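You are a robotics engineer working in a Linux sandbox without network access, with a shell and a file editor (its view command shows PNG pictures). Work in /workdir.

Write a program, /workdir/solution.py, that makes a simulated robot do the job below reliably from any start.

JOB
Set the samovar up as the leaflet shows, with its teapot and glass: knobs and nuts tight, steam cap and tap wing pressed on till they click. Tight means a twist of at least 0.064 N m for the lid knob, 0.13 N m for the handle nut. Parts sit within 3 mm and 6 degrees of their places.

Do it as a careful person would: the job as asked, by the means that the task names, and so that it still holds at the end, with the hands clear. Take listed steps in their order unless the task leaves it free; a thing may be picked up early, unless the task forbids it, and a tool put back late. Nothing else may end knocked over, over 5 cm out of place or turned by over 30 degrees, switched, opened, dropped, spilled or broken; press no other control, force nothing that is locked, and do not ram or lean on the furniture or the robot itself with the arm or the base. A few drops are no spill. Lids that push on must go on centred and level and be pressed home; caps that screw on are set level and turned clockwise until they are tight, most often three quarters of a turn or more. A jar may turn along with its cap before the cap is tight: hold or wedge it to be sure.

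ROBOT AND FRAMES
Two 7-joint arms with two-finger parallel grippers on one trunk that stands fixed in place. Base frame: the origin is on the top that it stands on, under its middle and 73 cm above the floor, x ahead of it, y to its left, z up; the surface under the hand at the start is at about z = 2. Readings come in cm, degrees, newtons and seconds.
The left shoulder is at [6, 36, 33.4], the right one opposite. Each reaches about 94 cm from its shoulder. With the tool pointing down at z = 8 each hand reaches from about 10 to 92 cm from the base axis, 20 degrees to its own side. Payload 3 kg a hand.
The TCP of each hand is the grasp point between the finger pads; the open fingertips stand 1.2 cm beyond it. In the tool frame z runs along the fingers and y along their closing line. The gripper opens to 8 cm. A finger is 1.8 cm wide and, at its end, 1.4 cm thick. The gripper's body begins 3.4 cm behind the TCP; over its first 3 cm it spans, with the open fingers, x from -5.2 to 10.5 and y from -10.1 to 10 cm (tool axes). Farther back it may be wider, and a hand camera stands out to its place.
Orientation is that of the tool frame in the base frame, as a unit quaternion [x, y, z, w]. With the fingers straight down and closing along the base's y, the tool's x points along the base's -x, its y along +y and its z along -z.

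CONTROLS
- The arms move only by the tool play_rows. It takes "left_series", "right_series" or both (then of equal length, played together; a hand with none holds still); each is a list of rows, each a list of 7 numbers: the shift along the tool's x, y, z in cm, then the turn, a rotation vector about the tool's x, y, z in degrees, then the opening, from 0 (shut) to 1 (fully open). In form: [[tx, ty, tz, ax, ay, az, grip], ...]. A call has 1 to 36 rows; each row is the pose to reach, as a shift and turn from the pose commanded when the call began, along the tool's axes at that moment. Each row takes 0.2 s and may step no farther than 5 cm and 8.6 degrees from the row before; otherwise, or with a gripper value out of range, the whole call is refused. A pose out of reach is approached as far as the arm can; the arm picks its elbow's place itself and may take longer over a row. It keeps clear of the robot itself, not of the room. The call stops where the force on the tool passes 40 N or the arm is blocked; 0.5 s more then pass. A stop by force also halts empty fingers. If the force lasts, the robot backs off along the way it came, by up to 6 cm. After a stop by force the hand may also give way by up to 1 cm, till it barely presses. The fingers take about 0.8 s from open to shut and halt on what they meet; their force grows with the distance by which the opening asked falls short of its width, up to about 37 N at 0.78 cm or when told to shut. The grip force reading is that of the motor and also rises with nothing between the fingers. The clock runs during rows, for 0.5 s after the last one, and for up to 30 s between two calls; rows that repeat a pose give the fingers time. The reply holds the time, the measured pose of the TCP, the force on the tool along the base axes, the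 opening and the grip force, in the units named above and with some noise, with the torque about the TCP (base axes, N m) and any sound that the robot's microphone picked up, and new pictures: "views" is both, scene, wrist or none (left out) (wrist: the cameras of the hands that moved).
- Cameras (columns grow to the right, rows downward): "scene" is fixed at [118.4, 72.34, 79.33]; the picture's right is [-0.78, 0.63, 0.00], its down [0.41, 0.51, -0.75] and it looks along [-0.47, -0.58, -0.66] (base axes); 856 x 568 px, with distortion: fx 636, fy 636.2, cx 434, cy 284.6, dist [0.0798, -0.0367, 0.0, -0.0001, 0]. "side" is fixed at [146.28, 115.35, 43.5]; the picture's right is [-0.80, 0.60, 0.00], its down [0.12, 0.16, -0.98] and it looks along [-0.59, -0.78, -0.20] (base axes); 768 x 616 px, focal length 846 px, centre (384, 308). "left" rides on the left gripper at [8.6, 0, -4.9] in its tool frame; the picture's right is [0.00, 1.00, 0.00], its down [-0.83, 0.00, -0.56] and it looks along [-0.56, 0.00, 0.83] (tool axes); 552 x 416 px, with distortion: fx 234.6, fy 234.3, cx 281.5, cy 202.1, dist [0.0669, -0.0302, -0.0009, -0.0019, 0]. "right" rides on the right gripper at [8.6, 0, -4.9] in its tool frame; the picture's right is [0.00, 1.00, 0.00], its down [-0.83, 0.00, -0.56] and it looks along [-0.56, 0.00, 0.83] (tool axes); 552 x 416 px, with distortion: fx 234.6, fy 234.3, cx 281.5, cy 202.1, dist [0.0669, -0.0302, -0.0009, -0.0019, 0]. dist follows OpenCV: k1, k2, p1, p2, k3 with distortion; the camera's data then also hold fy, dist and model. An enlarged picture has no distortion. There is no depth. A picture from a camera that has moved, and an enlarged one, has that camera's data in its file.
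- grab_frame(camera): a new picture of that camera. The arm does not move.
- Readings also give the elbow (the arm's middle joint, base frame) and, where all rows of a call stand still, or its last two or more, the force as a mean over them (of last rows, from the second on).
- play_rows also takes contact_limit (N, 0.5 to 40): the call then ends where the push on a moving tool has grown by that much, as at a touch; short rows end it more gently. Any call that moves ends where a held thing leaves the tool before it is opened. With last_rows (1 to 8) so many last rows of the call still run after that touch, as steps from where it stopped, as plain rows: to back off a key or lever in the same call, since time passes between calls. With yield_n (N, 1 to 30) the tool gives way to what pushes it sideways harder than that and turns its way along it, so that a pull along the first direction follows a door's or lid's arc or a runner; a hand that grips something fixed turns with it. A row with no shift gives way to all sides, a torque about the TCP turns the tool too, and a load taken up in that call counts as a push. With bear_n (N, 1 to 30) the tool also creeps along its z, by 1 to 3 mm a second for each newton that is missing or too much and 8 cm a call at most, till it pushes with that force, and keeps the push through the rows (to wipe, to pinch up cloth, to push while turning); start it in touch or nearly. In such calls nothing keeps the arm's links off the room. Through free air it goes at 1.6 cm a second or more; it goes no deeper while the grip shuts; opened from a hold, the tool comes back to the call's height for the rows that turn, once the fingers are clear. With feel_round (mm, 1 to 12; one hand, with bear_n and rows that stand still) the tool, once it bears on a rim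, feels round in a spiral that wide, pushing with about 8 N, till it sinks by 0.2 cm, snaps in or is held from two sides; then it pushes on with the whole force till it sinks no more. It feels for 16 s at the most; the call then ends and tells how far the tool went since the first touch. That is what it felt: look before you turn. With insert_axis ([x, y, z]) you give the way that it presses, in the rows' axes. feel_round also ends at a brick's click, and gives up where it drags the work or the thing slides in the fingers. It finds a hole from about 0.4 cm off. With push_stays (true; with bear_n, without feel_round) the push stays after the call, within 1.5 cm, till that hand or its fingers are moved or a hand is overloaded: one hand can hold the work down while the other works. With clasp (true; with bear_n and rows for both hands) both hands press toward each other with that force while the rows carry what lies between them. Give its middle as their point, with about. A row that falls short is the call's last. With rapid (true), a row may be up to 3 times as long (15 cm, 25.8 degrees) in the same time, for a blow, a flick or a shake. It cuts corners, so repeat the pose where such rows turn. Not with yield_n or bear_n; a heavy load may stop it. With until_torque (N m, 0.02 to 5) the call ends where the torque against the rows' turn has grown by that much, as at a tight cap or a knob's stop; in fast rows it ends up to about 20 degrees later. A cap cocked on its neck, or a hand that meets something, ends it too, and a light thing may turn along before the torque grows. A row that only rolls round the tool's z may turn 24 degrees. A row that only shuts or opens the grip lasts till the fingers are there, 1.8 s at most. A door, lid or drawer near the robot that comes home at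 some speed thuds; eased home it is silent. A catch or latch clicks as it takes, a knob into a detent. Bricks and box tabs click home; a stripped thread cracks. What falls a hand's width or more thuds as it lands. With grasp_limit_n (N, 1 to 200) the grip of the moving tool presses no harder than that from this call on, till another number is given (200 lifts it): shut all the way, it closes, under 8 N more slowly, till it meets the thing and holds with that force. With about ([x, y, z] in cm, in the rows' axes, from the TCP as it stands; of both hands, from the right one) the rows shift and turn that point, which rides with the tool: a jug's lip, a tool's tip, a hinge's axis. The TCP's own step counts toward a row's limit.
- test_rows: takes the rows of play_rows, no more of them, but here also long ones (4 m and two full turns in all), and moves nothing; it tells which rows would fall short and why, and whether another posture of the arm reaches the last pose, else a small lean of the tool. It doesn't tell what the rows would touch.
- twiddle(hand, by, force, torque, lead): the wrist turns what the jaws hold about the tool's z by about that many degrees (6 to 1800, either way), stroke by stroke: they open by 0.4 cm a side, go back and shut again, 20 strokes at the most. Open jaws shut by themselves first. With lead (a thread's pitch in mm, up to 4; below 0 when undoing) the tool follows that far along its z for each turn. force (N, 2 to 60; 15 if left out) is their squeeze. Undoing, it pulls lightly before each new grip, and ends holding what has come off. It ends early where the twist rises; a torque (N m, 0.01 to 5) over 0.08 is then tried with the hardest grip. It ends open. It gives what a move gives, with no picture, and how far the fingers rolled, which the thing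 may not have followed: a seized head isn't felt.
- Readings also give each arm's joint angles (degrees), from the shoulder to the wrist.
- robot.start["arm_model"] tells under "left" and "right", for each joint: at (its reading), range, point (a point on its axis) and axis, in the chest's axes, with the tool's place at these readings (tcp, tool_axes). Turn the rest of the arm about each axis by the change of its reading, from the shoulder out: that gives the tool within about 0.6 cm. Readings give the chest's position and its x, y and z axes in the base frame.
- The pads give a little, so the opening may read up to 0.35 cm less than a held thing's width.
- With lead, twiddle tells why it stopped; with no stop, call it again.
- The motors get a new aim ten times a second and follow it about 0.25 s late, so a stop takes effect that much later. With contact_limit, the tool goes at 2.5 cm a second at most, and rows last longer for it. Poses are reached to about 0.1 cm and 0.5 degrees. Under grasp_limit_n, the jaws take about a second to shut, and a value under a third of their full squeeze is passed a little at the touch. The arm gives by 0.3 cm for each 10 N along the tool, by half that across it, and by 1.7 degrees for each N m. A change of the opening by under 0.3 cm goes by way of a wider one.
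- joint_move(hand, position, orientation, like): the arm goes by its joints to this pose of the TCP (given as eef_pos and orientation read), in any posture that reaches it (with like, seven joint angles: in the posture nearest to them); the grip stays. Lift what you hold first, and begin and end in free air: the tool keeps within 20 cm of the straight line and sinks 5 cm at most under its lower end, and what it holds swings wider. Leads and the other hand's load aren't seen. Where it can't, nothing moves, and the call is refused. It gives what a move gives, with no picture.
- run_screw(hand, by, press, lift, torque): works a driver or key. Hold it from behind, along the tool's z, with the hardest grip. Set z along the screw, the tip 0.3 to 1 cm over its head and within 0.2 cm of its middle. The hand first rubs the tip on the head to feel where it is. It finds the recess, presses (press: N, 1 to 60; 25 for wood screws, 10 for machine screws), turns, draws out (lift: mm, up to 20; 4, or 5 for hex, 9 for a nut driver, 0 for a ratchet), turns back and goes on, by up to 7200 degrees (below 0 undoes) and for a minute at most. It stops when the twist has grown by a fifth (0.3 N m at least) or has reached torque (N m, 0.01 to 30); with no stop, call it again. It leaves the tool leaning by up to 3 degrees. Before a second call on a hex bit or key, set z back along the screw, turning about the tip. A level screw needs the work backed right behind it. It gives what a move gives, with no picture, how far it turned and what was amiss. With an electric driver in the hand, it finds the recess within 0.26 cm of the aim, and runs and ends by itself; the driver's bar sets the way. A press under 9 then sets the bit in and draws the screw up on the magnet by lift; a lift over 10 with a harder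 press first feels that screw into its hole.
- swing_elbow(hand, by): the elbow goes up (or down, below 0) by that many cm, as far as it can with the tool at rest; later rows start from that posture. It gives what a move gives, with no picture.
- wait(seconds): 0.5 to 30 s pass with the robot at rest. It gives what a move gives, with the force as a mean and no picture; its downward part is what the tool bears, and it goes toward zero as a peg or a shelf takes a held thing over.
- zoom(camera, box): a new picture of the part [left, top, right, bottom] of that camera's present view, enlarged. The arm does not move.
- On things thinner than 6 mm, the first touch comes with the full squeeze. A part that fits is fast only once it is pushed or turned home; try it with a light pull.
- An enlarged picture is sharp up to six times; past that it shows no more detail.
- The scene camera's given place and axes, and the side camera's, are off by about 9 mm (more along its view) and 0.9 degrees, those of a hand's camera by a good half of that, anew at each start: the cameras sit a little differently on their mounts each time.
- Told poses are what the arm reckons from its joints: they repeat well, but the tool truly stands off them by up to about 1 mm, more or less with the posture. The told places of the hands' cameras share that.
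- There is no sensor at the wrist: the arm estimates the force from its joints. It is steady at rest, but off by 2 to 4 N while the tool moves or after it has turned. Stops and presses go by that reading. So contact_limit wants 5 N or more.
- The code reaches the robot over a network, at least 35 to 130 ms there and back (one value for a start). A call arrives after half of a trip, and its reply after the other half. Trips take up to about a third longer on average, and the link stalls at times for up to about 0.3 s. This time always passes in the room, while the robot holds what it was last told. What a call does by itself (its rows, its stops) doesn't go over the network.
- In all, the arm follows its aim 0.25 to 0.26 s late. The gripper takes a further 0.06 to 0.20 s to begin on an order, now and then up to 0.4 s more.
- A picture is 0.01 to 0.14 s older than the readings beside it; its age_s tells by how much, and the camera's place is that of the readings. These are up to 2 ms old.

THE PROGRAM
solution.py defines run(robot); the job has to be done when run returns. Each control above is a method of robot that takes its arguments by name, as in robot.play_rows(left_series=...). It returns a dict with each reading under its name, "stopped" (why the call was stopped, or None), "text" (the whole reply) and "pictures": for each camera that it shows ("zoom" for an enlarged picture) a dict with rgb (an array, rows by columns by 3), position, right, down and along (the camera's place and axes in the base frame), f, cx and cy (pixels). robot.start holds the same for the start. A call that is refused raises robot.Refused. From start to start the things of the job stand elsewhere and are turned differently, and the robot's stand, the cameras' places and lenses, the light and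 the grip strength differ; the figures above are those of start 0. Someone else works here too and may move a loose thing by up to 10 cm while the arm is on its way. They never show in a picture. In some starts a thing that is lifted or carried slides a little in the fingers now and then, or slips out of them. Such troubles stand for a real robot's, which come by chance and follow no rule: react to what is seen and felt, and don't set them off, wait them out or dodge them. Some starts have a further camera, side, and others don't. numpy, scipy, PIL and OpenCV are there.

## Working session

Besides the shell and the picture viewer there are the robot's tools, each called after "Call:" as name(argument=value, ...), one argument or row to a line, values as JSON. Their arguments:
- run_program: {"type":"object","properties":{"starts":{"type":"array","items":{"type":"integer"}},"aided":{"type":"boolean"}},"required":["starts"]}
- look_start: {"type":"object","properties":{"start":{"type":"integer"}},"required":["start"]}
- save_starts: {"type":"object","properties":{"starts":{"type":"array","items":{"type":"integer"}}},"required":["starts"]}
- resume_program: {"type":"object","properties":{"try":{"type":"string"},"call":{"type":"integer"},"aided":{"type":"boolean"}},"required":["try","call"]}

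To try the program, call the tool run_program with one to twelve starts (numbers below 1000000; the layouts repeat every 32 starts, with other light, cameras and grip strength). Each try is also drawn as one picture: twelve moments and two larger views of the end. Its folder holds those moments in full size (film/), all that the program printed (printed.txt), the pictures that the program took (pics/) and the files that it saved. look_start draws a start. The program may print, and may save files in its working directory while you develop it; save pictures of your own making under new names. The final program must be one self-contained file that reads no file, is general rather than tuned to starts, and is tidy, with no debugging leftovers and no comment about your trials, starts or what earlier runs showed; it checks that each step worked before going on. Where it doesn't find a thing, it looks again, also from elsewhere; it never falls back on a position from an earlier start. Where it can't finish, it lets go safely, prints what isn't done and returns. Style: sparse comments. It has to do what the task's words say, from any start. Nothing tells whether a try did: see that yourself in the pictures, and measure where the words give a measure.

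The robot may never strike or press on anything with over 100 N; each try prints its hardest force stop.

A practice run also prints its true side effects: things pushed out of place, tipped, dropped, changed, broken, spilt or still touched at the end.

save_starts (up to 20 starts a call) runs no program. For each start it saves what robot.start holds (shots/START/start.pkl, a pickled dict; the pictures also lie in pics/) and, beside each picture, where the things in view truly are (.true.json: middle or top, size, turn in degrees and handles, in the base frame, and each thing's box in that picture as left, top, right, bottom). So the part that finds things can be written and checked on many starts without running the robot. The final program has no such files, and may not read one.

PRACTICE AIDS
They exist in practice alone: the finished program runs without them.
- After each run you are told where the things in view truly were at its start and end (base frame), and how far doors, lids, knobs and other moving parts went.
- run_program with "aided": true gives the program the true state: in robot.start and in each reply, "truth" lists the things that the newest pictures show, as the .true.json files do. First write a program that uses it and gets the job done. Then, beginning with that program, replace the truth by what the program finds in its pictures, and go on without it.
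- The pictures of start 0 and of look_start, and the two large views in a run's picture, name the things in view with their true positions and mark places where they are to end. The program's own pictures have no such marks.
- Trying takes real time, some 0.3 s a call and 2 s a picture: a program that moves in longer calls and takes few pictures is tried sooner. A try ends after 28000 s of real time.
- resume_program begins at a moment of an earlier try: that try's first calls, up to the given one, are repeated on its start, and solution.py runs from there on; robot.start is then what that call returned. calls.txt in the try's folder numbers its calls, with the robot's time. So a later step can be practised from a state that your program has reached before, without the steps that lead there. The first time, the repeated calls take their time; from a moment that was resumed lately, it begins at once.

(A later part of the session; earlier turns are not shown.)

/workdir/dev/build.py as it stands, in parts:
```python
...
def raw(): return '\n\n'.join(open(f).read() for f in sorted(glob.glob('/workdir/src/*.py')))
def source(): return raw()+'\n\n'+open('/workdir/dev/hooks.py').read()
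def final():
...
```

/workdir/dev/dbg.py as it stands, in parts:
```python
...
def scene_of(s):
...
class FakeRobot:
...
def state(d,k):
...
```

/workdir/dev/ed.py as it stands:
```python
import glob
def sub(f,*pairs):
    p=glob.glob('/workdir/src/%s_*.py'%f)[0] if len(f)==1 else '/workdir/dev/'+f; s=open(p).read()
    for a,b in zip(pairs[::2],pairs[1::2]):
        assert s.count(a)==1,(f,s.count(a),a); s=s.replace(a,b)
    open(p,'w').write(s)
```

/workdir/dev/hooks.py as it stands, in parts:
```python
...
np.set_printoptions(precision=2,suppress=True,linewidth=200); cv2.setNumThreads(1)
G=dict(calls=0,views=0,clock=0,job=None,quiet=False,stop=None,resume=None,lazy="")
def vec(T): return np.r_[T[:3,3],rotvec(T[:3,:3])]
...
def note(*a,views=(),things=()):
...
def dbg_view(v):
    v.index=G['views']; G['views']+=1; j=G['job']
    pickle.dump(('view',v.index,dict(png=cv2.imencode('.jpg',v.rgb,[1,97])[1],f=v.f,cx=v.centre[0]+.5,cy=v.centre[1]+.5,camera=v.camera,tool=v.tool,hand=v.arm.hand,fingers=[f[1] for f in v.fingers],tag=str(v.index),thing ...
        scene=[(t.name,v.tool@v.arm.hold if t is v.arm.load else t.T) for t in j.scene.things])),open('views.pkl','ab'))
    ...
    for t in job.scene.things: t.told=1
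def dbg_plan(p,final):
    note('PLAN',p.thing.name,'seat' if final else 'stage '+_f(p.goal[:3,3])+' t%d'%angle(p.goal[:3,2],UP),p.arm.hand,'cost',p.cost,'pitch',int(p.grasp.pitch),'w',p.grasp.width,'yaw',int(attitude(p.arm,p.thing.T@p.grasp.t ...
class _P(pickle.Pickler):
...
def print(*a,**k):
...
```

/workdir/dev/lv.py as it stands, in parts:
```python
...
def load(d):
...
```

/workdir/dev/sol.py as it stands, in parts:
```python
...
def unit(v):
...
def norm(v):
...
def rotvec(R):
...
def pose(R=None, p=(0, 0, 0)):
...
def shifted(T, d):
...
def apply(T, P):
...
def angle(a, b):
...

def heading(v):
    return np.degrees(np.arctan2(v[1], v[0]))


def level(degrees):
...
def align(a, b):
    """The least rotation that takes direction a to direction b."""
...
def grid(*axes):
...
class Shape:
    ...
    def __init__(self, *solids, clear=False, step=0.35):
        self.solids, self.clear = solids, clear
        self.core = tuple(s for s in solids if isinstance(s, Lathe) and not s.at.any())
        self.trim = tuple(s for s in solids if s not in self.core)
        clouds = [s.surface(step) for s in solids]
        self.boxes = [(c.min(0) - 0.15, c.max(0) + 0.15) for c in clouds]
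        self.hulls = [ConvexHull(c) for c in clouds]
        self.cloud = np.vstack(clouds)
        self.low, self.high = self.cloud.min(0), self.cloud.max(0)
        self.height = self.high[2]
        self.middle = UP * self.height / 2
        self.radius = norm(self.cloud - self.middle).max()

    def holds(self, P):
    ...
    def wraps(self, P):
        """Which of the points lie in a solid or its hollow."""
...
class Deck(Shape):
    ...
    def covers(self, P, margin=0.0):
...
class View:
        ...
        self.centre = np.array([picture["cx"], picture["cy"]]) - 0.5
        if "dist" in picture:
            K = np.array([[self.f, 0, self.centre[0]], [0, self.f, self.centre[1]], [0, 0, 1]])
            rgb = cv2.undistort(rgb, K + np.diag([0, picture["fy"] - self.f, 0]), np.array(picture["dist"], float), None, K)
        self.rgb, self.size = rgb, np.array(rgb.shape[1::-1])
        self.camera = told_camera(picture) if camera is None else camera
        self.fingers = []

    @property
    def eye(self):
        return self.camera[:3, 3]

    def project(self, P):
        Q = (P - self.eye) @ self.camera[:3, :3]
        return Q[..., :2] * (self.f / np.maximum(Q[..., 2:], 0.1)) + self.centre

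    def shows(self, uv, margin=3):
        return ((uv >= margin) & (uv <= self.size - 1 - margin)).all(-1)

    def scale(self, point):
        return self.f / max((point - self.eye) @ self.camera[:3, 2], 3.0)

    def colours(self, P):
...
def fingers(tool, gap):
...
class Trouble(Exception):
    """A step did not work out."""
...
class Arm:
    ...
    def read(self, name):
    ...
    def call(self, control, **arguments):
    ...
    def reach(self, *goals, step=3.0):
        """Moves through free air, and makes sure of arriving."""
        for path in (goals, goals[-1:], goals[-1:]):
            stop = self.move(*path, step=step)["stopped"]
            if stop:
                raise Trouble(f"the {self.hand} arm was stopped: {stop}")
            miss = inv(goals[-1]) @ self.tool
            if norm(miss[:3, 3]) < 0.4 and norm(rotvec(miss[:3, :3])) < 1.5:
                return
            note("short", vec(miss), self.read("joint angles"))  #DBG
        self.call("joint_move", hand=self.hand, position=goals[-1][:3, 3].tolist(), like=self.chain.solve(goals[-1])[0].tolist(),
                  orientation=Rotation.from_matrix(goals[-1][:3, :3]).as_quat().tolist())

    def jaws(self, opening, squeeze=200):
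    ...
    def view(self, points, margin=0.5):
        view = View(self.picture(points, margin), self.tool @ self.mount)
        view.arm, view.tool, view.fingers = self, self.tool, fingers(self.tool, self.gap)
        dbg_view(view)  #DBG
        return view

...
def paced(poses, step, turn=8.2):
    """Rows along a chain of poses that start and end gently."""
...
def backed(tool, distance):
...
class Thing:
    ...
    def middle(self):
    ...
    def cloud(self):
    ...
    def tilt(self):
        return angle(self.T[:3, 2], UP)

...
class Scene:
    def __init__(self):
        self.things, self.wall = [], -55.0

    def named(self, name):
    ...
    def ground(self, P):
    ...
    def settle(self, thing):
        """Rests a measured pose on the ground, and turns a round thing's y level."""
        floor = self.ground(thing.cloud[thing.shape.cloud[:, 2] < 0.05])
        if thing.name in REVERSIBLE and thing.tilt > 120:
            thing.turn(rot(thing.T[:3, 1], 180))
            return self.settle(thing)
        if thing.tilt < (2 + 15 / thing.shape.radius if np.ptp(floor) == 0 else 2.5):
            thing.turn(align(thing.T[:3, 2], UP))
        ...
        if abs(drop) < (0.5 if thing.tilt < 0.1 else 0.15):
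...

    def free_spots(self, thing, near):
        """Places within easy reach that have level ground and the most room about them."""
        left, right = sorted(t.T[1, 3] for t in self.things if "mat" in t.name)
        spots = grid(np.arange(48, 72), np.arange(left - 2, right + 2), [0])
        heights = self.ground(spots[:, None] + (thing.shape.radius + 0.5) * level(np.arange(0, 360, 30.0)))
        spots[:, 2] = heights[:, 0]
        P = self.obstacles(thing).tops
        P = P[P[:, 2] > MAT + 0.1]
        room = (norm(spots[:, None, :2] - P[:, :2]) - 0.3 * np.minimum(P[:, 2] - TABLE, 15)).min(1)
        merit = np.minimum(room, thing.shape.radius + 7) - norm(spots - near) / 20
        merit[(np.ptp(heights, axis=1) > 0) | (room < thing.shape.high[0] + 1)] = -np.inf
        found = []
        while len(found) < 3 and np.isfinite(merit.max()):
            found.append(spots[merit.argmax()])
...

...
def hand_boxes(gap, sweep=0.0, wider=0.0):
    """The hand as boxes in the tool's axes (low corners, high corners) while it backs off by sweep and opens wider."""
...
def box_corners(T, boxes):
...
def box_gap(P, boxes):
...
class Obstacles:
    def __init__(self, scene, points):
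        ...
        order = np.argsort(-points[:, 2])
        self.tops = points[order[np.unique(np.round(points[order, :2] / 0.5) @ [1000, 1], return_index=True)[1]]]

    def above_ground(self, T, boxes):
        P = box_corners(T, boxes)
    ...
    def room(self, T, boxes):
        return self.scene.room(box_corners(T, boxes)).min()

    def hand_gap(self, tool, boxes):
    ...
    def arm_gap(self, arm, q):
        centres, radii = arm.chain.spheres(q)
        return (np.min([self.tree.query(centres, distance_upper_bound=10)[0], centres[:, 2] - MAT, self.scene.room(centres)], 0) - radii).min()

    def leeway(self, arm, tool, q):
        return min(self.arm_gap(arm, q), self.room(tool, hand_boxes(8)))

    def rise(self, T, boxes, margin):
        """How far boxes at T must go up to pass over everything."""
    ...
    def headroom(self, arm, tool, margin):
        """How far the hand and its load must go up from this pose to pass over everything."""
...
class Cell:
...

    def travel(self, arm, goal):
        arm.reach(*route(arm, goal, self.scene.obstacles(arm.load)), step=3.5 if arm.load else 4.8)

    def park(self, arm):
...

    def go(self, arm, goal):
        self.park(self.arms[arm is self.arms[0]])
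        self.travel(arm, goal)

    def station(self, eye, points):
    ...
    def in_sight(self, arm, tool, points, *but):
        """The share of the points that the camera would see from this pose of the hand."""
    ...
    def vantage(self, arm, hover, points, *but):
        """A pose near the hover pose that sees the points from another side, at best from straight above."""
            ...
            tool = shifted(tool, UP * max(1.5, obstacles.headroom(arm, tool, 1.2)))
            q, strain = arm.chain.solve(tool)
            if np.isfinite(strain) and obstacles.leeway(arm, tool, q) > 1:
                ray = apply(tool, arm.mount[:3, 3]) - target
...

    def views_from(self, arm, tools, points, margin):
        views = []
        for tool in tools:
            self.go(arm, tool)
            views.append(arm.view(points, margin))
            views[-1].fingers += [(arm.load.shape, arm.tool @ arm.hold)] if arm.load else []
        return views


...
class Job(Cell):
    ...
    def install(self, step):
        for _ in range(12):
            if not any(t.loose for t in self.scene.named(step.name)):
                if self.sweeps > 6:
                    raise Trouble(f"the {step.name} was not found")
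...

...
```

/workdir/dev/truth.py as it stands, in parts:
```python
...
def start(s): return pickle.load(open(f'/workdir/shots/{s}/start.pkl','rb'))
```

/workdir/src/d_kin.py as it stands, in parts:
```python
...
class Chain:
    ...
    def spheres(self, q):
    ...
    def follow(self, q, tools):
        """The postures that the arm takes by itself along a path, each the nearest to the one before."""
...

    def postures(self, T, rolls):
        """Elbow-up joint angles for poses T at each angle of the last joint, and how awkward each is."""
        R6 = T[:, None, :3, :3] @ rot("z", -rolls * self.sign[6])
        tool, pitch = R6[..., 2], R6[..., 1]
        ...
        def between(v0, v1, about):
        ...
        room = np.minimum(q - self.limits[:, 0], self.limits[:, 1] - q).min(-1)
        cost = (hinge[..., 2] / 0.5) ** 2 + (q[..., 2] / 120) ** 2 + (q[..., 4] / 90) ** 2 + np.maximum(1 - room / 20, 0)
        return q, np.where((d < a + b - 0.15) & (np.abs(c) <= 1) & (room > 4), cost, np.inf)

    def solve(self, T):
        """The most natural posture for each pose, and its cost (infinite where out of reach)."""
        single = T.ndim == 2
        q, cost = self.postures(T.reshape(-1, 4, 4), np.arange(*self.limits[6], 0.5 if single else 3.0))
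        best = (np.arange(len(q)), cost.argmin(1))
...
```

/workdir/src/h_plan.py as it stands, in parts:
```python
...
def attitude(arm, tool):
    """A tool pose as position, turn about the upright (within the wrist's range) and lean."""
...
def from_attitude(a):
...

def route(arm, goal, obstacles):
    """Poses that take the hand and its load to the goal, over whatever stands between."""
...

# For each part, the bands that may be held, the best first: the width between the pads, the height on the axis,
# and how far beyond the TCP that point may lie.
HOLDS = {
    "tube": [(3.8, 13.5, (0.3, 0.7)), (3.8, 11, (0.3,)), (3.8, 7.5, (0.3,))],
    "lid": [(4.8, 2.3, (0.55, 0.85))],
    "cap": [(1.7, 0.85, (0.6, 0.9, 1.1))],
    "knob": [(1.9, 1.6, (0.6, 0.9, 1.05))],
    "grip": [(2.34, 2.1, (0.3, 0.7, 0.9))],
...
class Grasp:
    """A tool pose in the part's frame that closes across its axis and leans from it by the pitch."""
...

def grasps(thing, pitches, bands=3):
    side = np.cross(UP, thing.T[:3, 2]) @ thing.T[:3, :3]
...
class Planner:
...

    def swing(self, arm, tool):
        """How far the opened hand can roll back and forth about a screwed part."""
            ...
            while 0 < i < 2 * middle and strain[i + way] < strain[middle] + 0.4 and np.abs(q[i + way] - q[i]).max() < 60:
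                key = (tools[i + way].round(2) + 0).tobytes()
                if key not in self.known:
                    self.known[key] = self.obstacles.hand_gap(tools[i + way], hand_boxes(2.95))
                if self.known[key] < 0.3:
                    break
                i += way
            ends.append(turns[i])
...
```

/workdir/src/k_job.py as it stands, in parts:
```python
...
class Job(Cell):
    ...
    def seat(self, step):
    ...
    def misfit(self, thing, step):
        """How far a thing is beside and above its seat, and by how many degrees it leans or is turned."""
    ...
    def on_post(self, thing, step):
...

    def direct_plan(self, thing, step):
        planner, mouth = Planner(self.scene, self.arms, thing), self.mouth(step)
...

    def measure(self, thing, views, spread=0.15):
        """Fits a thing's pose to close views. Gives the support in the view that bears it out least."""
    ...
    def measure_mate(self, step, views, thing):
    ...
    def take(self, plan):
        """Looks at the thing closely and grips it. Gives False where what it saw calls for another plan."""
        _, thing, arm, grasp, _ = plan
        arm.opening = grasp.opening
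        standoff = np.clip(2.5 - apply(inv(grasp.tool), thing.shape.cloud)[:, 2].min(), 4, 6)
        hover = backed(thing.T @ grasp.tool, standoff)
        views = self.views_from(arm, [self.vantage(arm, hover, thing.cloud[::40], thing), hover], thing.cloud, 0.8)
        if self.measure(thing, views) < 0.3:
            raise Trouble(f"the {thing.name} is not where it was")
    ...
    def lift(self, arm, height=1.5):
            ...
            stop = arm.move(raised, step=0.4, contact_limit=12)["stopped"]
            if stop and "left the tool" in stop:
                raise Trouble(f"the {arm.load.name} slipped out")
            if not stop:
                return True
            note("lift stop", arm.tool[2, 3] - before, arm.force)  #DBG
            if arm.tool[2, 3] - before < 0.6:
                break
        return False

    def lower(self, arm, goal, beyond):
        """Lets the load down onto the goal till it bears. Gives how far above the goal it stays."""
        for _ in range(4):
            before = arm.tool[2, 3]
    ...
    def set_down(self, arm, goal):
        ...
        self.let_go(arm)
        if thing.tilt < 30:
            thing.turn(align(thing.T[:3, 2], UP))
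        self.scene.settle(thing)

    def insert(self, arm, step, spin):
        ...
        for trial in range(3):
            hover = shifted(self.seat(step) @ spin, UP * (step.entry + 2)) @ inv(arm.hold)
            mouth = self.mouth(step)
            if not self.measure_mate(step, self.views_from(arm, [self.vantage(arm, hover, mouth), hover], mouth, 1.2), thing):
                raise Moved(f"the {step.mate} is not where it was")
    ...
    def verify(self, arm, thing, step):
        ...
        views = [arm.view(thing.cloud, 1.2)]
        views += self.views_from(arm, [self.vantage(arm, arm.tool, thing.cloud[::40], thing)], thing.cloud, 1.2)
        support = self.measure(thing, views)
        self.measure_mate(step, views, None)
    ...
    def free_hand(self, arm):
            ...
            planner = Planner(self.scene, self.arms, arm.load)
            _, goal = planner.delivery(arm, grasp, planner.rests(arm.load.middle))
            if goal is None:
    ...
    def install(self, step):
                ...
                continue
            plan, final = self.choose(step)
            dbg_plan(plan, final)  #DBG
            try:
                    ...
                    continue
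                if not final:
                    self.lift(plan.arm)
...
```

```bash
cd /workdir/dev; python - <<'E'
from ed import sub
sub('d','''(q[..., 4] / 90) ** 2 + np.maximum(1 - room / 20, 0)
''','''(q[..., 4] / 90) ** 2 + np.maximum(1 - room / 20, 0)
        cost += np.maximum(1.4 + d - a - b, 0) ** 2
''',
'''    def postures(self, T, rolls):
        """Elbow-up joint angles for poses T at each angle of the last joint, and how awkward each is."""
''','''    def postures(self, T, step):
        """Elbow-up joint angles for poses T at each step of the last joint, and how awkward each is."""
        rolls = np.arange(*self.limits[6], step)
''','np.arange(*self.limits[6], 0.5 if single else 3.0))','0.5 if single else 3.0)')
sub('g','self.things, self.wall = [], -55.0','self.things, self.wall, self.mishaps = [], -55.0, []',
'''        self.tops = points[order[np.unique(np.round(points[order, :2] / 0.5) @ [1000, 1], return_index=True)[1]]]
''','''        self.tops = points[order[np.unique(np.round(points[order, :2] / 0.5) @ [1000, 1], return_index=True)[1]]]
        self.coarse = cKDTree(points[order[np.unique(np.round(points[order] / 1.2) @ [1e6, 1000, 1], return_index=True)[1]]])
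''',
'''        return self.scene.room(box_corners(T, boxes)).min()
''','''        return self.scene.room(box_corners(T, boxes)).min(-1)
''',
'''        return (np.min([self.tree.query(centres, distance_upper_bound=10)[0], centres[:, 2] - MAT, self.scene.room(centres)], 0) - radii).min()

    def leeway(self, arm, tool, q):
        return min(self.arm_gap(arm, q), self.room(tool, hand_boxes(8)))
''','''        gaps = [self.coarse.query(centres, distance_upper_bound=10)[0], centres[..., 2] - MAT, self.scene.room(centres) - 1]
        return (np.min(gaps, 0) - radii).min(-1)

    def leeway(self, arm, tool, q):
        return np.minimum(self.arm_gap(arm, q), self.room(tool, hand_boxes(8)))

    def posture(self, arm, tool):
        """The joint angles that reach a pose with the least strain and the most room, and how awkward they are."""
        q, cost = (a[0] for a in arm.chain.postures(tool[None], 2.0))
        for some in ([cost.argmin()], np.argsort(cost)[:40]):
            room = self.arm_gap(arm, q[some])
            if room[0] > 4 or np.isinf(cost.min()):
                break
        cost = cost[some] + np.where(room > 0.6, 3 / np.clip(room, 0.6, 4) - 0.75, np.inf)
        return q[some][cost.argmin()], cost.min()
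''',
'''        spots = grid(np.arange(48, 72), np.arange(left - 2, right + 2), [0])
''','''        spots = grid(np.arange(47, 78), np.arange(left - 10, right + 12), [0])
''','''        P = P[P[:, 2] > MAT + 0.1]
''','''        P = P[P[:, 2] > MAT + 0.1][::2]
''',
'''        merit = np.minimum(room, thing.shape.radius + 7) - norm(spots - near) / 20
        merit[(np.ptp(heights, axis=1) > 0) | (room < thing.shape.high[0] + 1)] = -np.inf
''','''        merit = np.minimum(room, thing.shape.radius + 7) - norm(spots - near) / 20 - np.maximum(spots[:, 0] - 70, 0) / 3
        on_tray = SHAPES["body"].covers(apply(inv(self.named("body")[0].T), spots))
        merit[(np.ptp(heights, axis=1) > 0) | on_tray | (room < thing.shape.high[1] - 0.5)] = -np.inf
''','while len(found) < 3 and','while len(found) < 4 and',
'''(thing.shape.radius + 0.5) * level''','''(thing.shape.radius + 0.5 if thing.tilt > 30 else thing.shape.foot + 0.7) * level''',
'''"""Rests a measured pose on the ground, and turns a round thing's y level."""''','''"""Rests a measured pose on the ground."""''')
sub('b','''        self.middle = UP * self.height / 2
''','''        self.middle = UP * self.height / 2
        self.foot = self.cloud[self.cloud[:, 2] < 0.05, 0].max()
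''')
sub('f','''    @property
    def force(self):
''','''    @property
    def joints(self):
        return self.read("joint angles")

    @property
    def force(self):
''',
'''        for path in (goals, goals[-1:], goals[-1:]):
            stop = self.move(*path, step=step)["stopped"]
            if stop:
                raise Trouble(f"the {self.hand} arm was stopped: {stop}")
''','''        trail = paced([self.tool, *goals], 1.5)
        for path in (goals, goals[-1:]):
            stop = self.move(*path, step=step)["stopped"]
            if stop:
                break
''',
'''        self.call("joint_move", hand=self.hand, position=goals[-1][:3, 3].tolist(), like=self.chain.solve(goals[-1])[0].tolist(),
                  orientation=Rotation.from_matrix(goals[-1][:3, :3]).as_quat().tolist())
''','''        if stop and "left the tool" in stop:
            raise Trouble(f"something slipped out of the {self.hand} hand")
        reached = np.abs(trail - self.tool).sum((1, 2)).argmin()
        self.move(*trail[reached::-1][:8], step=1.5)
        raise Trouble(f"the {self.hand} arm was held up")

    def take_posture(self, tool, q):
        """Swings the elbow round to these joint angles, in steps so small that the hand stays put."""
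        for like in np.linspace(self.joints, q, 2 + int(np.abs(q - self.joints).max() / 22))[1:]:
            self.call("joint_move", hand=self.hand, position=tool[:3, 3].tolist(), like=like.tolist(),
                      orientation=Rotation.from_matrix(tool[:3, :3]).as_quat().tolist())
''','trail = paced([self.tool, *goals], 1.5)','trail = np.array([self.tool, *paced([self.tool, *goals], 1.5)])')

s=open('../src/h_plan.py').read()
a=s.index('def route('); b=s.index('# For each part, the bands')
s=s[:a]+'''def route(arm, goal, posture, obstacles):
    """A way to the goal over whatever stands between: two legs, and the joint angles to take between them."""
    a, b = attitude(arm, arm.tool), attitude(arm, goal)
    t = np.linspace(0, 1, 2 + int(max(norm(b[:2] - a[:2]) / 1.5, norm(b[3:] - a[3:]) / 9)))
    inward = unit((arm.chain.shoulder * [1, 0.5, 0] - (a[:3] + b[:3]) / 2) * [1, 1, 0])
    usual = 1.0 if len(t) < 10 else 2.5
    wanted = min(2.3, *obstacles.leeway(arm, np.array([arm.tool, goal]), np.array([arm.joints, posture]))) - 0.3
    ramp, options = np.linspace(0, 1, 6), []
    for margin, bow, extra in ((usual, 0, 0), (usual, 8, 0), (usual, 0, 7), (2, 18, 0), (2, 12, 10), (1, 0, 0), (1, 8, 16), (1, -8, 0)):
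        way = a + t[:, None] * (b - a)
        way[:, :3] += np.sin(np.pi * t)[:, None] * (bow * inward + extra * UP)
        floor = way[:, 2] + np.maximum([obstacles.headroom(arm, T, margin) for T in from_attitude(way)], 0)
        way[:, 2] = np.minimum(np.maximum.accumulate(floor), np.maximum.accumulate(floor[::-1])[::-1])
        top = from_attitude(way)
        tools = np.r_[between(arm.tool, top[0], ramp[:-1]), top, between(top[-1], goal, ramp[1:])]
        q = np.array([arm.chain.follow(arm.joints, tools), arm.chain.follow(posture, tools[::-1])[::-1]])
        misses = norm((arm.chain.tool(q) - tools) @ [10, 0, 0, 1])
        before, after = np.maximum(wanted - obstacles.leeway(arm, tools, q), 0) + 0.3 * np.maximum(misses - 0.5, 0)
        faults = np.maximum(np.maximum.accumulate(before), np.maximum.accumulate(after[::-1])[::-1])
        k = 5 + np.argmin((faults + norm(q[0] - q[1]) / 1000)[5:-5])
        options.append((faults[k], len(options), tools[:k + 1], q[:, k], tools[k + 1:]))
        if faults[k] == 0:
            break
    if min(options)[0] > 0: note("route fault", min(options)[0])  #DBG
    return min(options)[2:]


'''+s[b:]
a=s.index('def grasps('); b=s.index('    def swing(')
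s=s[:a]+'''def grasps(name, T, pitches, bands=9):
    side = np.cross(UP, T[:3, 2]) @ T[:3, :3]
    found = []
    for rank, (width, height, depths) in enumerate(HOLDS[name][:bands]):
        turns = np.arange(0, 360, 10) + (heading(side) if tilt(T) > 45 else 0)
        if name == "wing" and rank < 2:
            turns = np.array([0, 180]) + 90 * rank
        for (k, depth), pitch in itertools.product(enumerate(depths), pitches):
            tools = backed(pose(rot("z", turns) @ DOWN @ rot("y", pitch), UP * height), depth)
            found += [Grasp(tool, width, pitch, 1.2 * rank + 0.5 * k + abs(pitch) / 25) for tool in tools]
    return found


Plan = collections.namedtuple("Plan", "cost thing arm grasp goal final")


def cheapest(plans):
    return min(filter(None, plans), key=lambda plan: plan.cost, default=None)


def remembered(method):
    """Keeps a planner's answers for arguments that are all but the same."""
    @functools.wraps(method)
    def recall(self, *arguments):
        key = method, *((a.round(2) + 0).tobytes() if isinstance(a, np.ndarray) else a for a in arguments)
        if key not in self.known:
            self.known[key] = method(self, *arguments)
        return self.known[key]
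    return recall


class Planner:
    """Picks the arm, the grasp and the goal that leave the most room for moving one thing."""

    def __init__(self, scene, arms, thing, *ignored):
        self.scene, self.arms, self.thing = scene, arms, thing
        self.obstacles = scene.obstacles(thing, *ignored)
        self.known = {}

    @remembered
    def hand_cost(self, tool, opening, way_in):
        obstacles, boxes = self.obstacles, hand_boxes(opening, way_in)
        gap = obstacles.hand_gap(tool, boxes) if obstacles.above_ground(tool, boxes) > 0.05 else 0
        if gap < 0.1 or obstacles.rise(backed(tool, way_in), hand_boxes(opening), 0.05) > 0:
            return np.inf
        return 0.4 / min(gap, 1.5)

    @remembered
    def cost(self, arm, tool, opening, way_in):
        """How awkward it is to come straight down, and then so far along the fingers, to this pose."""
        cost = self.hand_cost(tool, opening, way_in)
        if np.isfinite(cost):
            cost += self.obstacles.posture(arm, tool)[1]
        if np.isfinite(cost) and way_in:
            cost += 0.3 * self.obstacles.posture(arm, shifted(backed(tool, way_in), UP))[1]
        for hand, failed in self.scene.mishaps:
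            change = inv(failed) @ tool
            cost += (hand == arm.hand) * 2 * np.exp(-norm(np.r_[change[:3, 3] / 3, rotvec(change[:3, :3]) / 40]) ** 2)
        return cost

    @remembered
    def fits(self, tool, width):
        return box_gap(apply(inv(tool), self.thing.shape.cloud), hand_boxes(width + 0.5, 6, 1.1)) > 0.08

    def delivery(self, arm, grasp, goals, turn=0.0, bound=np.inf, extra=None):
        """The cheapest of the (penalty, pose) goals for a grasp, as its cost and pose."""
        best = (bound, None)
        for penalty, goal in goals(grasp):
            if penalty + 0.25 < best[0]:
                tool = goal @ grasp.tool
                cost = penalty + self.cost(arm, tool, grasp.width + 0.8, 0)
                if cost < best[0]:
                    cost += abs(attitude(arm, tool)[3] - turn) / 900 + (extra(self, arm, tool) if extra else 0)
                    best = min(best, (cost, goal), key=lambda option: option[0])
        return best

    def best(self, T, choices, goals, bound, extra=None):
        """The cheapest plan that takes the thing from pose T to one of the goals."""
        tools, best = T @ np.array([g.tool for g in choices]), None
        able = np.flatnonzero(self.obstacles.above_ground(tools, hand_boxes(1)) > 0)
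        ranked = [(choices[i].cost + strain, arm, choices[i]) for arm in self.arms if len(able)
                  for i, strain in zip(able, arm.chain.solve(tools[able])[1]) if np.isfinite(strain)]
        for least, arm, grasp in sorted(ranked, key=lambda r: r[0]):
            if least + 0.6 > bound:
                break
            tool = T @ grasp.tool
            taking = grasp.cost + self.cost(arm, tool, grasp.opening, 6)
            if taking + 0.3 < bound and self.fits(grasp.tool, grasp.width):
                turn = attitude(arm, tool)[3]
                taking += abs(turn - attitude(arm, arm.tool)[3]) / 900
                cost, goal = self.delivery(arm, grasp, goals, turn, bound - taking, extra)
                if goal is not None:
                    best = Plan(taking + cost, self.thing, arm, grasp, goal, bool(extra))
                    bound = 0.96 * best.cost
        return best

    @functools.cached_property
    def spots(self):
        return self.scene.free_spots(self.thing, (self.thing.middle + self.scene.named("body")[0].middle) / 2)

    def rests(self, grasp, banned=()):
        """Goals on free spots: upright, or so nearly that the thing stands up by itself, or else lying."""
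        shape = self.thing.shape
        tipping = np.degrees(np.arctan2(shape.foot, 0.6 * shape.height))
        for slant, penalty in ((0, 0), (6, 1), (12, 2), (18, 4), (90, 9), (100, 10), (180, 18)):
            lean = grasp.pitch - np.copysign(slant, grasp.pitch)
            if abs(lean) <= 65 and not 0.6 * tipping < slant < 90:
                Rs = rot("z", np.arange(0, 360, 45.0)) @ DOWN @ rot("y", lean) @ grasp.tool[:3, :3].T
                offsets = Rs @ shape.middle * [1, 1, 0] + UP * (shape.cloud @ Rs[0, 2]).min()
                for rank, spot in enumerate(self.spots):
                    for goal in pose(Rs, spot - offsets):
                        shunned = sum(3 * np.exp(-norm((goal - T)[:3] * [1, 1, 1, 0.2]).sum() / 2) for T in banned)
                        yield penalty + 0.3 * rank + (slant > 45) * (1 + goal[0, 2]) + shunned, goal

    def aside(self, T, banned=()):
        """The cheapest plan that takes the thing from pose T to a free spot."""
        ends = [T, T @ pose(DOWN, UP * self.thing.shape.height)][:1 + (self.thing.name in REVERSIBLE and tilt(T) > 45)]
        plans = []
        for end in ends:
            pitches = [p for p in np.arange(-180, 181, 7.5) if abs(abs(p) - tilt(end)) < 55]
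            plan = self.best(end, grasps(self.thing.name, end, pitches), functools.partial(self.rests, banned=banned), 40)
            if plan:
                grasp = Grasp(inv(T) @ end @ plan.grasp.tool, plan.grasp.width, plan.grasp.pitch, 0)
                plans.append(plan._replace(grasp=grasp, goal=plan.goal @ inv(end) @ T))
        return cheapest(plans)

    def towards(self, T, direct, stages=2):
        """The first move of a series that takes the thing from pose T to its seat by way of so many free spots at most."""
        plan, banned = direct(self, T) if tilt(T) < 25 else None, []
        while stages and len(banned) < 2 + 2 * stages and not (plan and plan.cost < 6):
            first = self.aside(T, banned)
            if not first or plan and first.cost + 2 > plan.cost:
                break
            rested = Thing(self.thing.name, first.goal)
            self.scene.drop(rested)
            then = self.towards(rested.T, direct, (stages - 1) * (rested.tilt > 25))
            if then:
                return cheapest([plan, first._replace(cost=first.cost + then.cost + 1)])
            banned.append(first.goal)
        return plan

    @remembered
'''+s[b:]
open('../src/h_plan.py','w').write(s)
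sub('h','''                key = (tools[i + way].round(2) + 0).tobytes()
                if key not in self.known:
                    self.known[key] = self.obstacles.hand_gap(tools[i + way], hand_boxes(2.95))
                if self.known[key] < 0.3:
                    break
''','''                if self.hand_cost(tools[i + way], 2.95, 0) > 1.3:
                    break
''')
sub('a','''def heading(v):''','''def tilt(T):
    return angle(T[:3, 2], UP)


def heading(v):''')
sub('g','return angle(self.T[:3, 2], UP)','return tilt(self.T)',
'''    def free_spots(''','''    def drop(self, thing):
        """Gives a thing that was let go the pose it will most likely come to."""
        if min(thing.tilt, 180 - thing.tilt) < 30:
            thing.turn(align(thing.T[:3, 2], UP * np.sign(90 - thing.tilt)))
        self.settle(thing)

    def free_spots(''')
sub('j','''    def travel(self, arm, goal):
        arm.reach(*route(arm, goal, self.scene.obstacles(arm.load)), step=3.5 if arm.load else 4.8)
''','''    def travel(self, arm, goal, work=None):
        """Takes the hand to the goal, and the arm into the posture that suits the work pose near it."""
        obstacles, work, step = self.scene.obstacles(arm.load), goal if work is None else work, 3.5 if arm.load else 4.8
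        posture = arm.chain.follow(obstacles.posture(arm, work)[0], between(work, goal, np.linspace(0, 1, 4)))[-1]
        first, postures, second = route(arm, goal, posture, obstacles)
        if norm(np.subtract(*arm.chain.spheres(postures)[0])).max() > np.clip(obstacles.arm_gap(arm, posture) / 3, 0.4, 2):
            arm.reach(*first, step=step)
            arm.take_posture(first[-1], postures[1])
            first = []
        arm.reach(*first, *second, step=step)
''','''    def go(self, arm, goal):
        self.park(self.arms[arm is self.arms[0]])
        self.travel(arm, goal)
''','''    def go(self, arm, goal, work=None):
        self.park(self.arms[arm is self.arms[0]])
        self.travel(arm, goal, work)
''','''            q, strain = arm.chain.solve(tool)
            if np.isfinite(strain) and obstacles.leeway(arm, tool, q) > 1:''','''            q, strain = obstacles.posture(arm, tool)
            if np.isfinite(strain) and obstacles.leeway(arm, tool, q) > 1:''',
'''    def views_from(self, arm, tools, points, margin):
        views = []
        for tool in tools:
            self.go(arm, tool)
            views.append(arm.view(points, margin))
            views[-1].fingers += [(arm.load.shape, arm.tool @ arm.hold)] if arm.load else []
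        return views
''','''    def approach(self, arm, hover, work, points, *but):
        """Views of the points from the side and then from the hover pose, where the hand stays."""
        self.go(arm, self.vantage(arm, hover, points[::1 + len(points) // 24], *but))
        side = arm.view(points, 1.0)
        self.go(arm, hover, work)
        return [side, arm.view(points, 1.0)]
''')
sub('f','''        dbg_view(view)  #DBG
''','''        view.fingers += [(self.load.shape, self.tool @ self.hold)] if self.load else []
        dbg_view(view)  #DBG
''')
sub('hooks.py','for f in v.fingers]','for f in v.fingers[:2]]','def dbg_plan(p,final):\n','def dbg_plan(p):\n    final=p.final\n')
s=open('../src/k_job.py').read()
a=s.index('    def direct_plan('); b=s.index('    def measure(')
s=s[:a]+'''    def direct_plan(self, step):
        """A function that gives a planner's best way from a pose straight to the step's seat."""
        mouth = self.mouth(step)
        seats = shifted(self.seat(step), UP * LET_GO[step.name]) @ pose(rot("z", np.array(step.facings)))
        threaded = step.fastening == "thread"

        @remembered
        def extra(planner, arm, tool):
            hidden = 1 - self.in_sight(arm, shifted(tool, UP * (step.entry + 2)), mouth, planner.thing)
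            return 1.5 * hidden + (max(300 / max(np.ptp(planner.swing(arm, tool)), 1) - 2.5, 0) if threaded else 0)

        def direct(planner, T):
            goals = [(0, goal) for goal in ([T] if threaded and self.on_post(Thing(step.name, T), step) else seats)]
            choices = grasps(step.name, T, [0] if threaded else range(-30, 31, 6), 1)
            return planner.best(T, choices, lambda grasp: goals, 14, extra)

        return direct

    def choose(self, step):
        """The next move for this step: its part to the seat or to a better spot, or another thing out of the way."""
        scene, direct = self.scene, self.direct_plan(step)
        loose = [t for t in scene.things if t.loose]
        things = [t for t in loose if t.name == step.name]
        things = [t for t in things if self.misfit(t, step)[0] < 2] or things
        for ignored in ([], loose):
            planners = [Planner(scene, self.arms, t, *ignored) for t in things]
            plan = cheapest(p.towards(p.thing.T, direct, 0) for p in planners)
            if not plan or plan.cost > 6:
                plan = cheapest(p.towards(p.thing.T, direct) for p in planners)
            if plan:
                return self.clearing(plan) if ignored else plan
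        raise Trouble(f"no hand can get the {step.name} to its place")

    def clearing(self, plan):
        """A plan that moves the loose thing which is most in the way of another plan."""
        def room(thing):
            obstacles = Obstacles(self.scene, thing.cloud)
            return min(min(obstacles.hand_gap(tool, hand_boxes(plan.grasp.opening, 6)), obstacles.arm_gap(plan.arm, plan.arm.chain.solve(tool)[0]))
                       for tool in np.array([plan.thing.T, plan.goal]) @ plan.grasp.tool)

        thing = min((t for t in self.scene.things if t.loose and t is not plan.thing), key=room)
        move = Planner(self.scene, self.arms, thing).aside(thing.T, [thing.T] * 9)
        if not move:
            raise Trouble(f"the {thing.name} is in the way of the {plan.thing.name}")
        return move

'''+s[b:]
open('../src/k_job.py','w').write(s)
sub('k','_, thing, arm, grasp, _ = plan','thing, arm, grasp = plan.thing, plan.arm, plan.grasp',
'''        hover = backed(thing.T @ grasp.tool, standoff)
        views = self.views_from(arm, [self.vantage(arm, hover, thing.cloud[::40], thing), hover], thing.cloud, 0.8)
        if self.measure(thing, views) < 0.3:''','''        tool = thing.T @ grasp.tool
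        if self.measure(thing, self.approach(arm, backed(tool, standoff), tool, thing.cloud, thing)) < 0.3:''',
'''        if thing.tilt < 30:
            thing.turn(align(thing.T[:3, 2], UP))
        self.scene.settle(thing)
''','''        self.scene.drop(thing)
''',
'''            hover = shifted(self.seat(step) @ spin, UP * (step.entry + 2)) @ inv(arm.hold)
            mouth = self.mouth(step)
            if not self.measure_mate(step, self.views_from(arm, [self.vantage(arm, hover, mouth), hover], mouth, 1.2), thing):''',
'''            work = self.seat(step) @ spin @ inv(arm.hold)
            if not self.measure_mate(step, self.approach(arm, shifted(work, UP * (step.entry + 2)), work, self.mouth(step)), thing):''',
'''        views += self.views_from(arm, [self.vantage(arm, arm.tool, thing.cloud[::40], thing)], thing.cloud, 1.2)
''','''        self.go(arm, self.vantage(arm, arm.tool, thing.cloud[::40], thing))
        views.append(arm.view(thing.cloud, 1.2))
''','planner.rests(arm.load.middle))','planner.rests)','plan, final = self.choose(step)','plan = self.choose(step)','dbg_plan(plan, final)','dbg_plan(plan)','if not final:','if not plan.final:')
E
cat > p1.py <<'E'
# mock planning over saved scenes
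from lv import *
def job_of(s):
    r=FakeRobot(); r.start=start(s); J=Job(r)
    if not os.path.exists('scene%d.pkl'%s):
        d=[d for d in sorted(glob.glob('/workdir/runs/*/state0.pkl')) if int(d.split('start')[1].split('/')[0])%32==s][0]
        pickle.dump([(t.name,t.T) for t in state(d[:-11],0).scene.things],open('scene%d.pkl'%s,'wb'))
    J.scene=scene_of(s); J.scene.wall=J.scene.things[0].T[1,3]-32.3; return J
if __name__=='__main__':
  for s in map(int,sys.argv[1:]):
    J=job_of(s); out=[]; T0=time.time()
    for step in STEPS:
        if not any(t.loose for t in J.scene.named(step.name)): out.append('NO '+step.name); continue
        for k in range(5):
            t0=time.time()
            try: p=J.choose(step); final=p.final
            except Trouble as e: out.append('FAIL %s %s %ds'%(e,[(t.middle.round(1).tolist(),int(t.tilt)) for t in J.scene.named(step.name) if t.loose],time.time()-t0)); t=[t for t in J.scene.named(step.name) if t.loose][0]; t.T=J.seat(step)@pose(rot('z',step.facings[0])); t.fitted=True; break
            dt=time.time()-t0
            if not final or p.cost>5 or dt>5: out.append('%s%s %s%.1f p%d%s'%(p.thing.name,'' if final else ' STAGE(%d>%d)'%(p.thing.tilt,angle(p.goal[:3,2],UP)+.5),p.arm.hand[0],p.cost,p.grasp.pitch,' %ds'%dt if dt>5 else ''))
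            p.thing.T=shifted(p.goal,-UP*LET_GO[step.name]*final)
            if final: p.thing.fitted=True; break
            J.scene.drop(p.thing)
        else: out.append('LOOP'); t=[t for t in J.scene.named(step.name) if t.loose][0]; t.T=J.seat(step)@pose(rot('z',step.facings[0])); t.fitted=True
    print(s,'%ds'%(time.time()-T0),'; '.join(out),flush=True)
E
python p1.py 0 23 & python p1.py 21 18; wait
```

```text
21 42s knob STAGE(0>0) r9.6 p45; spindle l2.4 p12 6s; wing l7.6 p-24; holder STAGE(0>0) l8.4 p-7 8s; holder l6.1 p-24 8s
0 47s knob STAGE(0>0) r6.6 p-22; nut STAGE(0>0) r4.6 p-7; spindle l2.6 p12 6s; FAIL no hand can get the wing to its place [([87.6, 8.8, 4.0], 0)] 1s; holder STAGE(0>0) l5.1 p-15 6s
23 35s strainer STAGE(0>0) l7.4 p-37
18 45s nut STAGE(0>0) l11.1 p-22; FAIL no hand can get the nut to its place [([88.4, 9.0, 2.9], 0)] 0s; FAIL no hand can get the wing to its place [([83.9, 4.3, 4.0], 0)] 1s; holder STAGE(0>0) l5.8 p-7 7s; holder l3.5 p-30 5s
```

```bash
cd /workdir/dev; python - <<'E'
from ed import sub
sub('k','for _ in range(12):\n','for _ in range(12):\n            if _ >= G["tries"]: raise Trouble("debug limit")  #DBG\n')
sub('hooks.py','lazy="")','lazy="",tries=5)')
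E
python build.py 'lazy="knob"'
```

```text
(no output)
```

Call:
run_program(
  starts=[23,21],
)

```text
start 23: the program crashed; ended at 8 s after 12 calls; force stops 0; side effects: none; picture: runs/020_start23/film.png
truly, at the start (base frame, cm): samovar body middle [67.0, 5.3, 10.4], turned 90.0 degrees; fire tube middle [82.6, -38.2, 9.5], turned -165.0 degrees; samovar lid middle [54.4, -20.3, 4.2], turned -119.0 degrees; handle grip middle [77.7, -9.2, 4.0], turned 49.0 degrees; handle grip middle [58.7, -32.1, 4.8], turned -175.0 degrees; samovar crown middle [48.0, 9.5, 3.9], turned 18.0 degrees; tap spindle middle [88.5, 29.2, 4.1], turned 176.0 degrees; small teapot middle [59.4, 35.9, 6.3], turned 60.0 degrees; tea strainer middle [86.0, 9.7, 4.2], turned 63.0 degrees; small teapot lid middle [85.3, 19.9, 3.6], turned 133.0 degrees; glass holder middle [77.2, 34.6, 4.6], turned 165.0 degrees; waisted tea glass middle [47.2, 25.1, 5.6], turned -67.0 degrees; lid knob middle [68.1, -13.3, 4.0], turned 27.0 degrees; handle nut middle [69.9, -39.9, 2.9], turned 29.0 degrees; lid knob middle [49.4, -9.3, 3.2], turned -7.0 degrees; handle nut middle [75.9, -39.5, 2.9], turned 90.0 degrees
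truly, at the end (base frame, cm): samovar body middle [67.0, 5.3, 10.4], turned 90.0 degrees; fire tube middle [82.6, -38.2, 9.5], turned -165.0 degrees; samovar lid middle [54.4, -20.3, 4.2], turned -119.0 degrees; handle grip middle [77.7, -9.2, 4.0], turned 49.0 degrees; handle grip middle [58.7, -32.1, 4.8], turned -175.0 degrees; samovar crown middle [48.0, 9.5, 3.9], turned 18.0 degrees; tap spindle middle [88.5, 29.2, 4.1], turned 176.0 degrees; small teapot middle [59.4, 35.9, 6.3], turned 60.0 degrees; tea strainer middle [86.0, 9.7, 4.2], turned 63.0 degrees; small teapot lid middle [85.3, 19.9, 3.6], turned 133.0 degrees; glass holder middle [77.2, 34.6, 4.6], turned 165.0 degrees; waisted tea glass middle [47.2, 25.1, 5.6], turned -67.0 degrees; lid knob middle [68.1, -13.3, 4.0], turned 27.0 degrees; handle nut middle [69.9, -39.9, 2.9], turned 29.0 degrees; lid knob middle [49.4, -9.3, 3.2], turned -7.0 degrees; handle nut middle [75.9, -39.5, 2.9], turned 90.0 degrees
Traceback (most recent call last):
  File "/workdir/dev/frozen/sol.py", line 1872, in run
    job.prepare()
    ~~~~~~~~~~~^^
  File "/workdir/dev/frozen/sol.py", line 1837, in prepare
    self.survey()
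    ~~~~~~~~~~~^^
  File "/workdir/dev/frozen/sol.py", line 1511, in survey
    views, fixed = self.sweep(), Scene()
                   ~~~~~~~~~~^^
  File "/workdir/dev/frozen/sol.py", line 1476, in sweep
    arm = self.station(np.array([x, y * side, z + 2 * change]), np.vstack(near))
  File "/workdir/dev/frozen/sol.py", line 1462, in station
    self.go(arm, tool)
    ~~~~~~~^^^^^^^^^^^
  File "/workdir/dev/frozen/sol.py", line 1444, in go
    self.park(self.arms[arm is self.arms[0]])
    ~~~~~~~~~^^^^^^^^^^^^^^^^^^^^^^^^^^^^^^^^
  File "/workdir/dev/frozen/sol.py", line 1441, in park
    self.travel(arm, rest)
    ~~~~~~~~~~~^^^^^^^^^^^
  File "/workdir/dev/frozen/sol.py", line 1431, in travel
    first, postures, second = route(arm, goal, posture, obstacles)
                              ~~~~~^^^^^^^^^^^^^^^^^^^^^^^^^^^^^^^
  File "/workdir/dev/frozen/sol.py", line 982, in route
    misses = norm((arm.chain.tool(q) - tools) @ [10, 0, 0, 1])
                   ~~~~~~~~~~~~~~^^^
  File "/workdir/dev/frozen/sol.py", line 403, in tool
    return self.frames(q)[..., -1, :, :]
           ~~~~~~~~~~~^^^
  File "/workdir/dev/frozen/sol.py", line 396, in frames
    R = [rot(axis, turn) for axis, turn in zip("zyzyzyz", np.moveaxis(q * self.sign, -1, 0))]
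         ~~~^^^^^^^^^^^^
  File "/workdir/dev/frozen/sol.py", line 37, in rot
    return Rotation.from_rotvec(np.multiply.outer(np.radians(degrees), axis)).as_matrix()
           ~~~~~~~~~~~~~~~~~~~~^^^^^^^^^^^^^^^^^^^^^^^^^^^^^^^^^^^^^^^^^^^^^^
  File "scipy/spatial/transform/_rotation.pyx", line 1280, in scipy.spatial.transform._rotation.Rotation.from_rotvec
ValueError: Expected `rot_vec` to have shape (3,) or (N, 3), got (2, 39, 3)

start 21: the program crashed; ended at 8 s after 12 calls; force stops 0; side effects: none; picture: runs/020_start21/film.png
truly, at the start (base frame, cm): samovar body middle [65.5, 5.8, 10.4], turned 88.0 degrees; fire tube middle [62.3, -9.9, 9.5], turned -88.0 degrees; samovar lid middle [54.9, -25.2, 4.2], turned -60.0 degrees; handle grip middle [82.5, -34.1, 4.8], turned 118.0 degrees; handle grip middle [76.7, -20.3, 4.8], turned 98.0 degrees; samovar crown middle [54.8, 26.8, 4.7], turned 160.0 degrees; tap spindle middle [49.2, 19.1, 4.1], turned -118.0 degrees; small teapot middle [61.1, 39.3, 6.3], turned 180.0 degrees; tea strainer middle [65.2, 29.6, 5.0], turned -72.0 degrees; small teapot lid middle [75.6, 38.9, 4.4], turned -11.0 degrees; glass holder middle [84.1, 42.1, 4.6], turned -31.0 degrees; waisted tea glass middle [75.7, 21.8, 5.6], turned -85.0 degrees; lid knob middle [48.2, -8.4, 3.2], turned -50.0 degrees; handle nut middle [69.6, -35.2, 2.9], turned 130.0 degrees; lid knob middle [83.3, 1.2, 3.2], turned -34.0 degrees; handle nut middle [67.2, -29.7, 3.7], turned -177.0 degrees
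truly, at the end (base frame, cm): samovar body middle [65.5, 5.8, 10.4], turned 88.0 degrees; fire tube middle [62.3, -9.9, 9.5], turned -88.0 degrees; samovar lid middle [54.9, -25.2, 4.2], turned -60.0 degrees; handle grip middle [82.5, -34.1, 4.8], turned 118.0 degrees; handle grip middle [76.7, -20.3, 4.8], turned 98.0 degrees; samovar crown middle [54.8, 26.8, 4.7], turned 160.0 degrees; tap spindle middle [49.2, 19.1, 4.1], turned -118.0 degrees; small teapot middle [61.1, 39.3, 6.3], turned 180.0 degrees; tea strainer middle [65.2, 29.6, 5.0], turned -72.0 degrees; small teapot lid middle [75.6, 38.9, 4.4], turned -11.0 degrees; glass holder middle [84.1, 42.1, 4.6], turned -31.0 degrees; waisted tea glass middle [75.7, 21.8, 5.6], turned -85.0 degrees; lid knob middle [48.2, -8.4, 3.2], turned -50.0 degrees; handle nut middle [69.6, -35.2, 2.9], turned 130.0 degrees; lid knob middle [83.3, 1.2, 3.2], turned -34.0 degrees; handle nut middle [67.2, -29.7, 3.7], turned -177.0 degrees
Traceback (most recent call last):
  File "/workdir/dev/frozen/sol.py", line 1872, in run
    job.prepare()
    ~~~~~~~~~~~^^
  File "/workdir/dev/frozen/sol.py", line 1837, in prepare
    self.survey()
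    ~~~~~~~~~~~^^
  File "/workdir/dev/frozen/sol.py", line 1511, in survey
    views, fixed = self.sweep(), Scene()
                   ~~~~~~~~~~^^
  File "/workdir/dev/frozen/sol.py", line 1476, in sweep
    arm = self.station(np.array([x, y * side, z + 2 * change]), np.vstack(near))
  File "/workdir/dev/frozen/sol.py", line 1462, in station
    self.go(arm, tool)
    ~~~~~~~^^^^^^^^^^^
  File "/workdir/dev/frozen/sol.py", line 1444, in go
    self.park(self.arms[arm is self.arms[0]])
    ~~~~~~~~~^^^^^^^^^^^^^^^^^^^^^^^^^^^^^^^^
  File "/workdir/dev/frozen/sol.py", line 1441, in park
    self.travel(arm, rest)
    ~~~~~~~~~~~^^^^^^^^^^^
  File "/workdir/dev/frozen/sol.py", line 1431, in travel
    first, postures, second = route(arm, goal, posture, obstacles)
                              ~~~~~^^^^^^^^^^^^^^^^^^^^^^^^^^^^^^^
  File "/workdir/dev/frozen/sol.py", line 982, in route
    misses = norm((arm.chain.tool(q) - tools) @ [10, 0, 0, 1])
                   ~~~~~~~~~~~~~~^^^
  File "/workdir/dev/frozen/sol.py", line 403, in tool
    return self.frames(q)[..., -1, :, :]
           ~~~~~~~~~~~^^^
  File "/workdir/dev/frozen/sol.py", line 396, in frames
    R = [rot(axis, turn) for axis, turn in zip("zyzyzyz", np.moveaxis(q * self.sign, -1, 0))]
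         ~~~^^^^^^^^^^^^
  File "/workdir/dev/frozen/sol.py", line 37, in rot
    return Rotation.from_rotvec(np.multiply.outer(np.radians(degrees), axis)).as_matrix()
           ~~~~~~~~~~~~~~~~~~~~^^^^^^^^^^^^^^^^^^^^^^^^^^^^^^^^^^^^^^^^^^^^^^
  File "scipy/spatial/transform/_rotation.pyx", line 1280, in scipy.spatial.transform._rotation.Rotation.from_rotvec
ValueError: Expected `rot_vec` to have shape (3,) or (N, 3), got (2, 36, 3)
```

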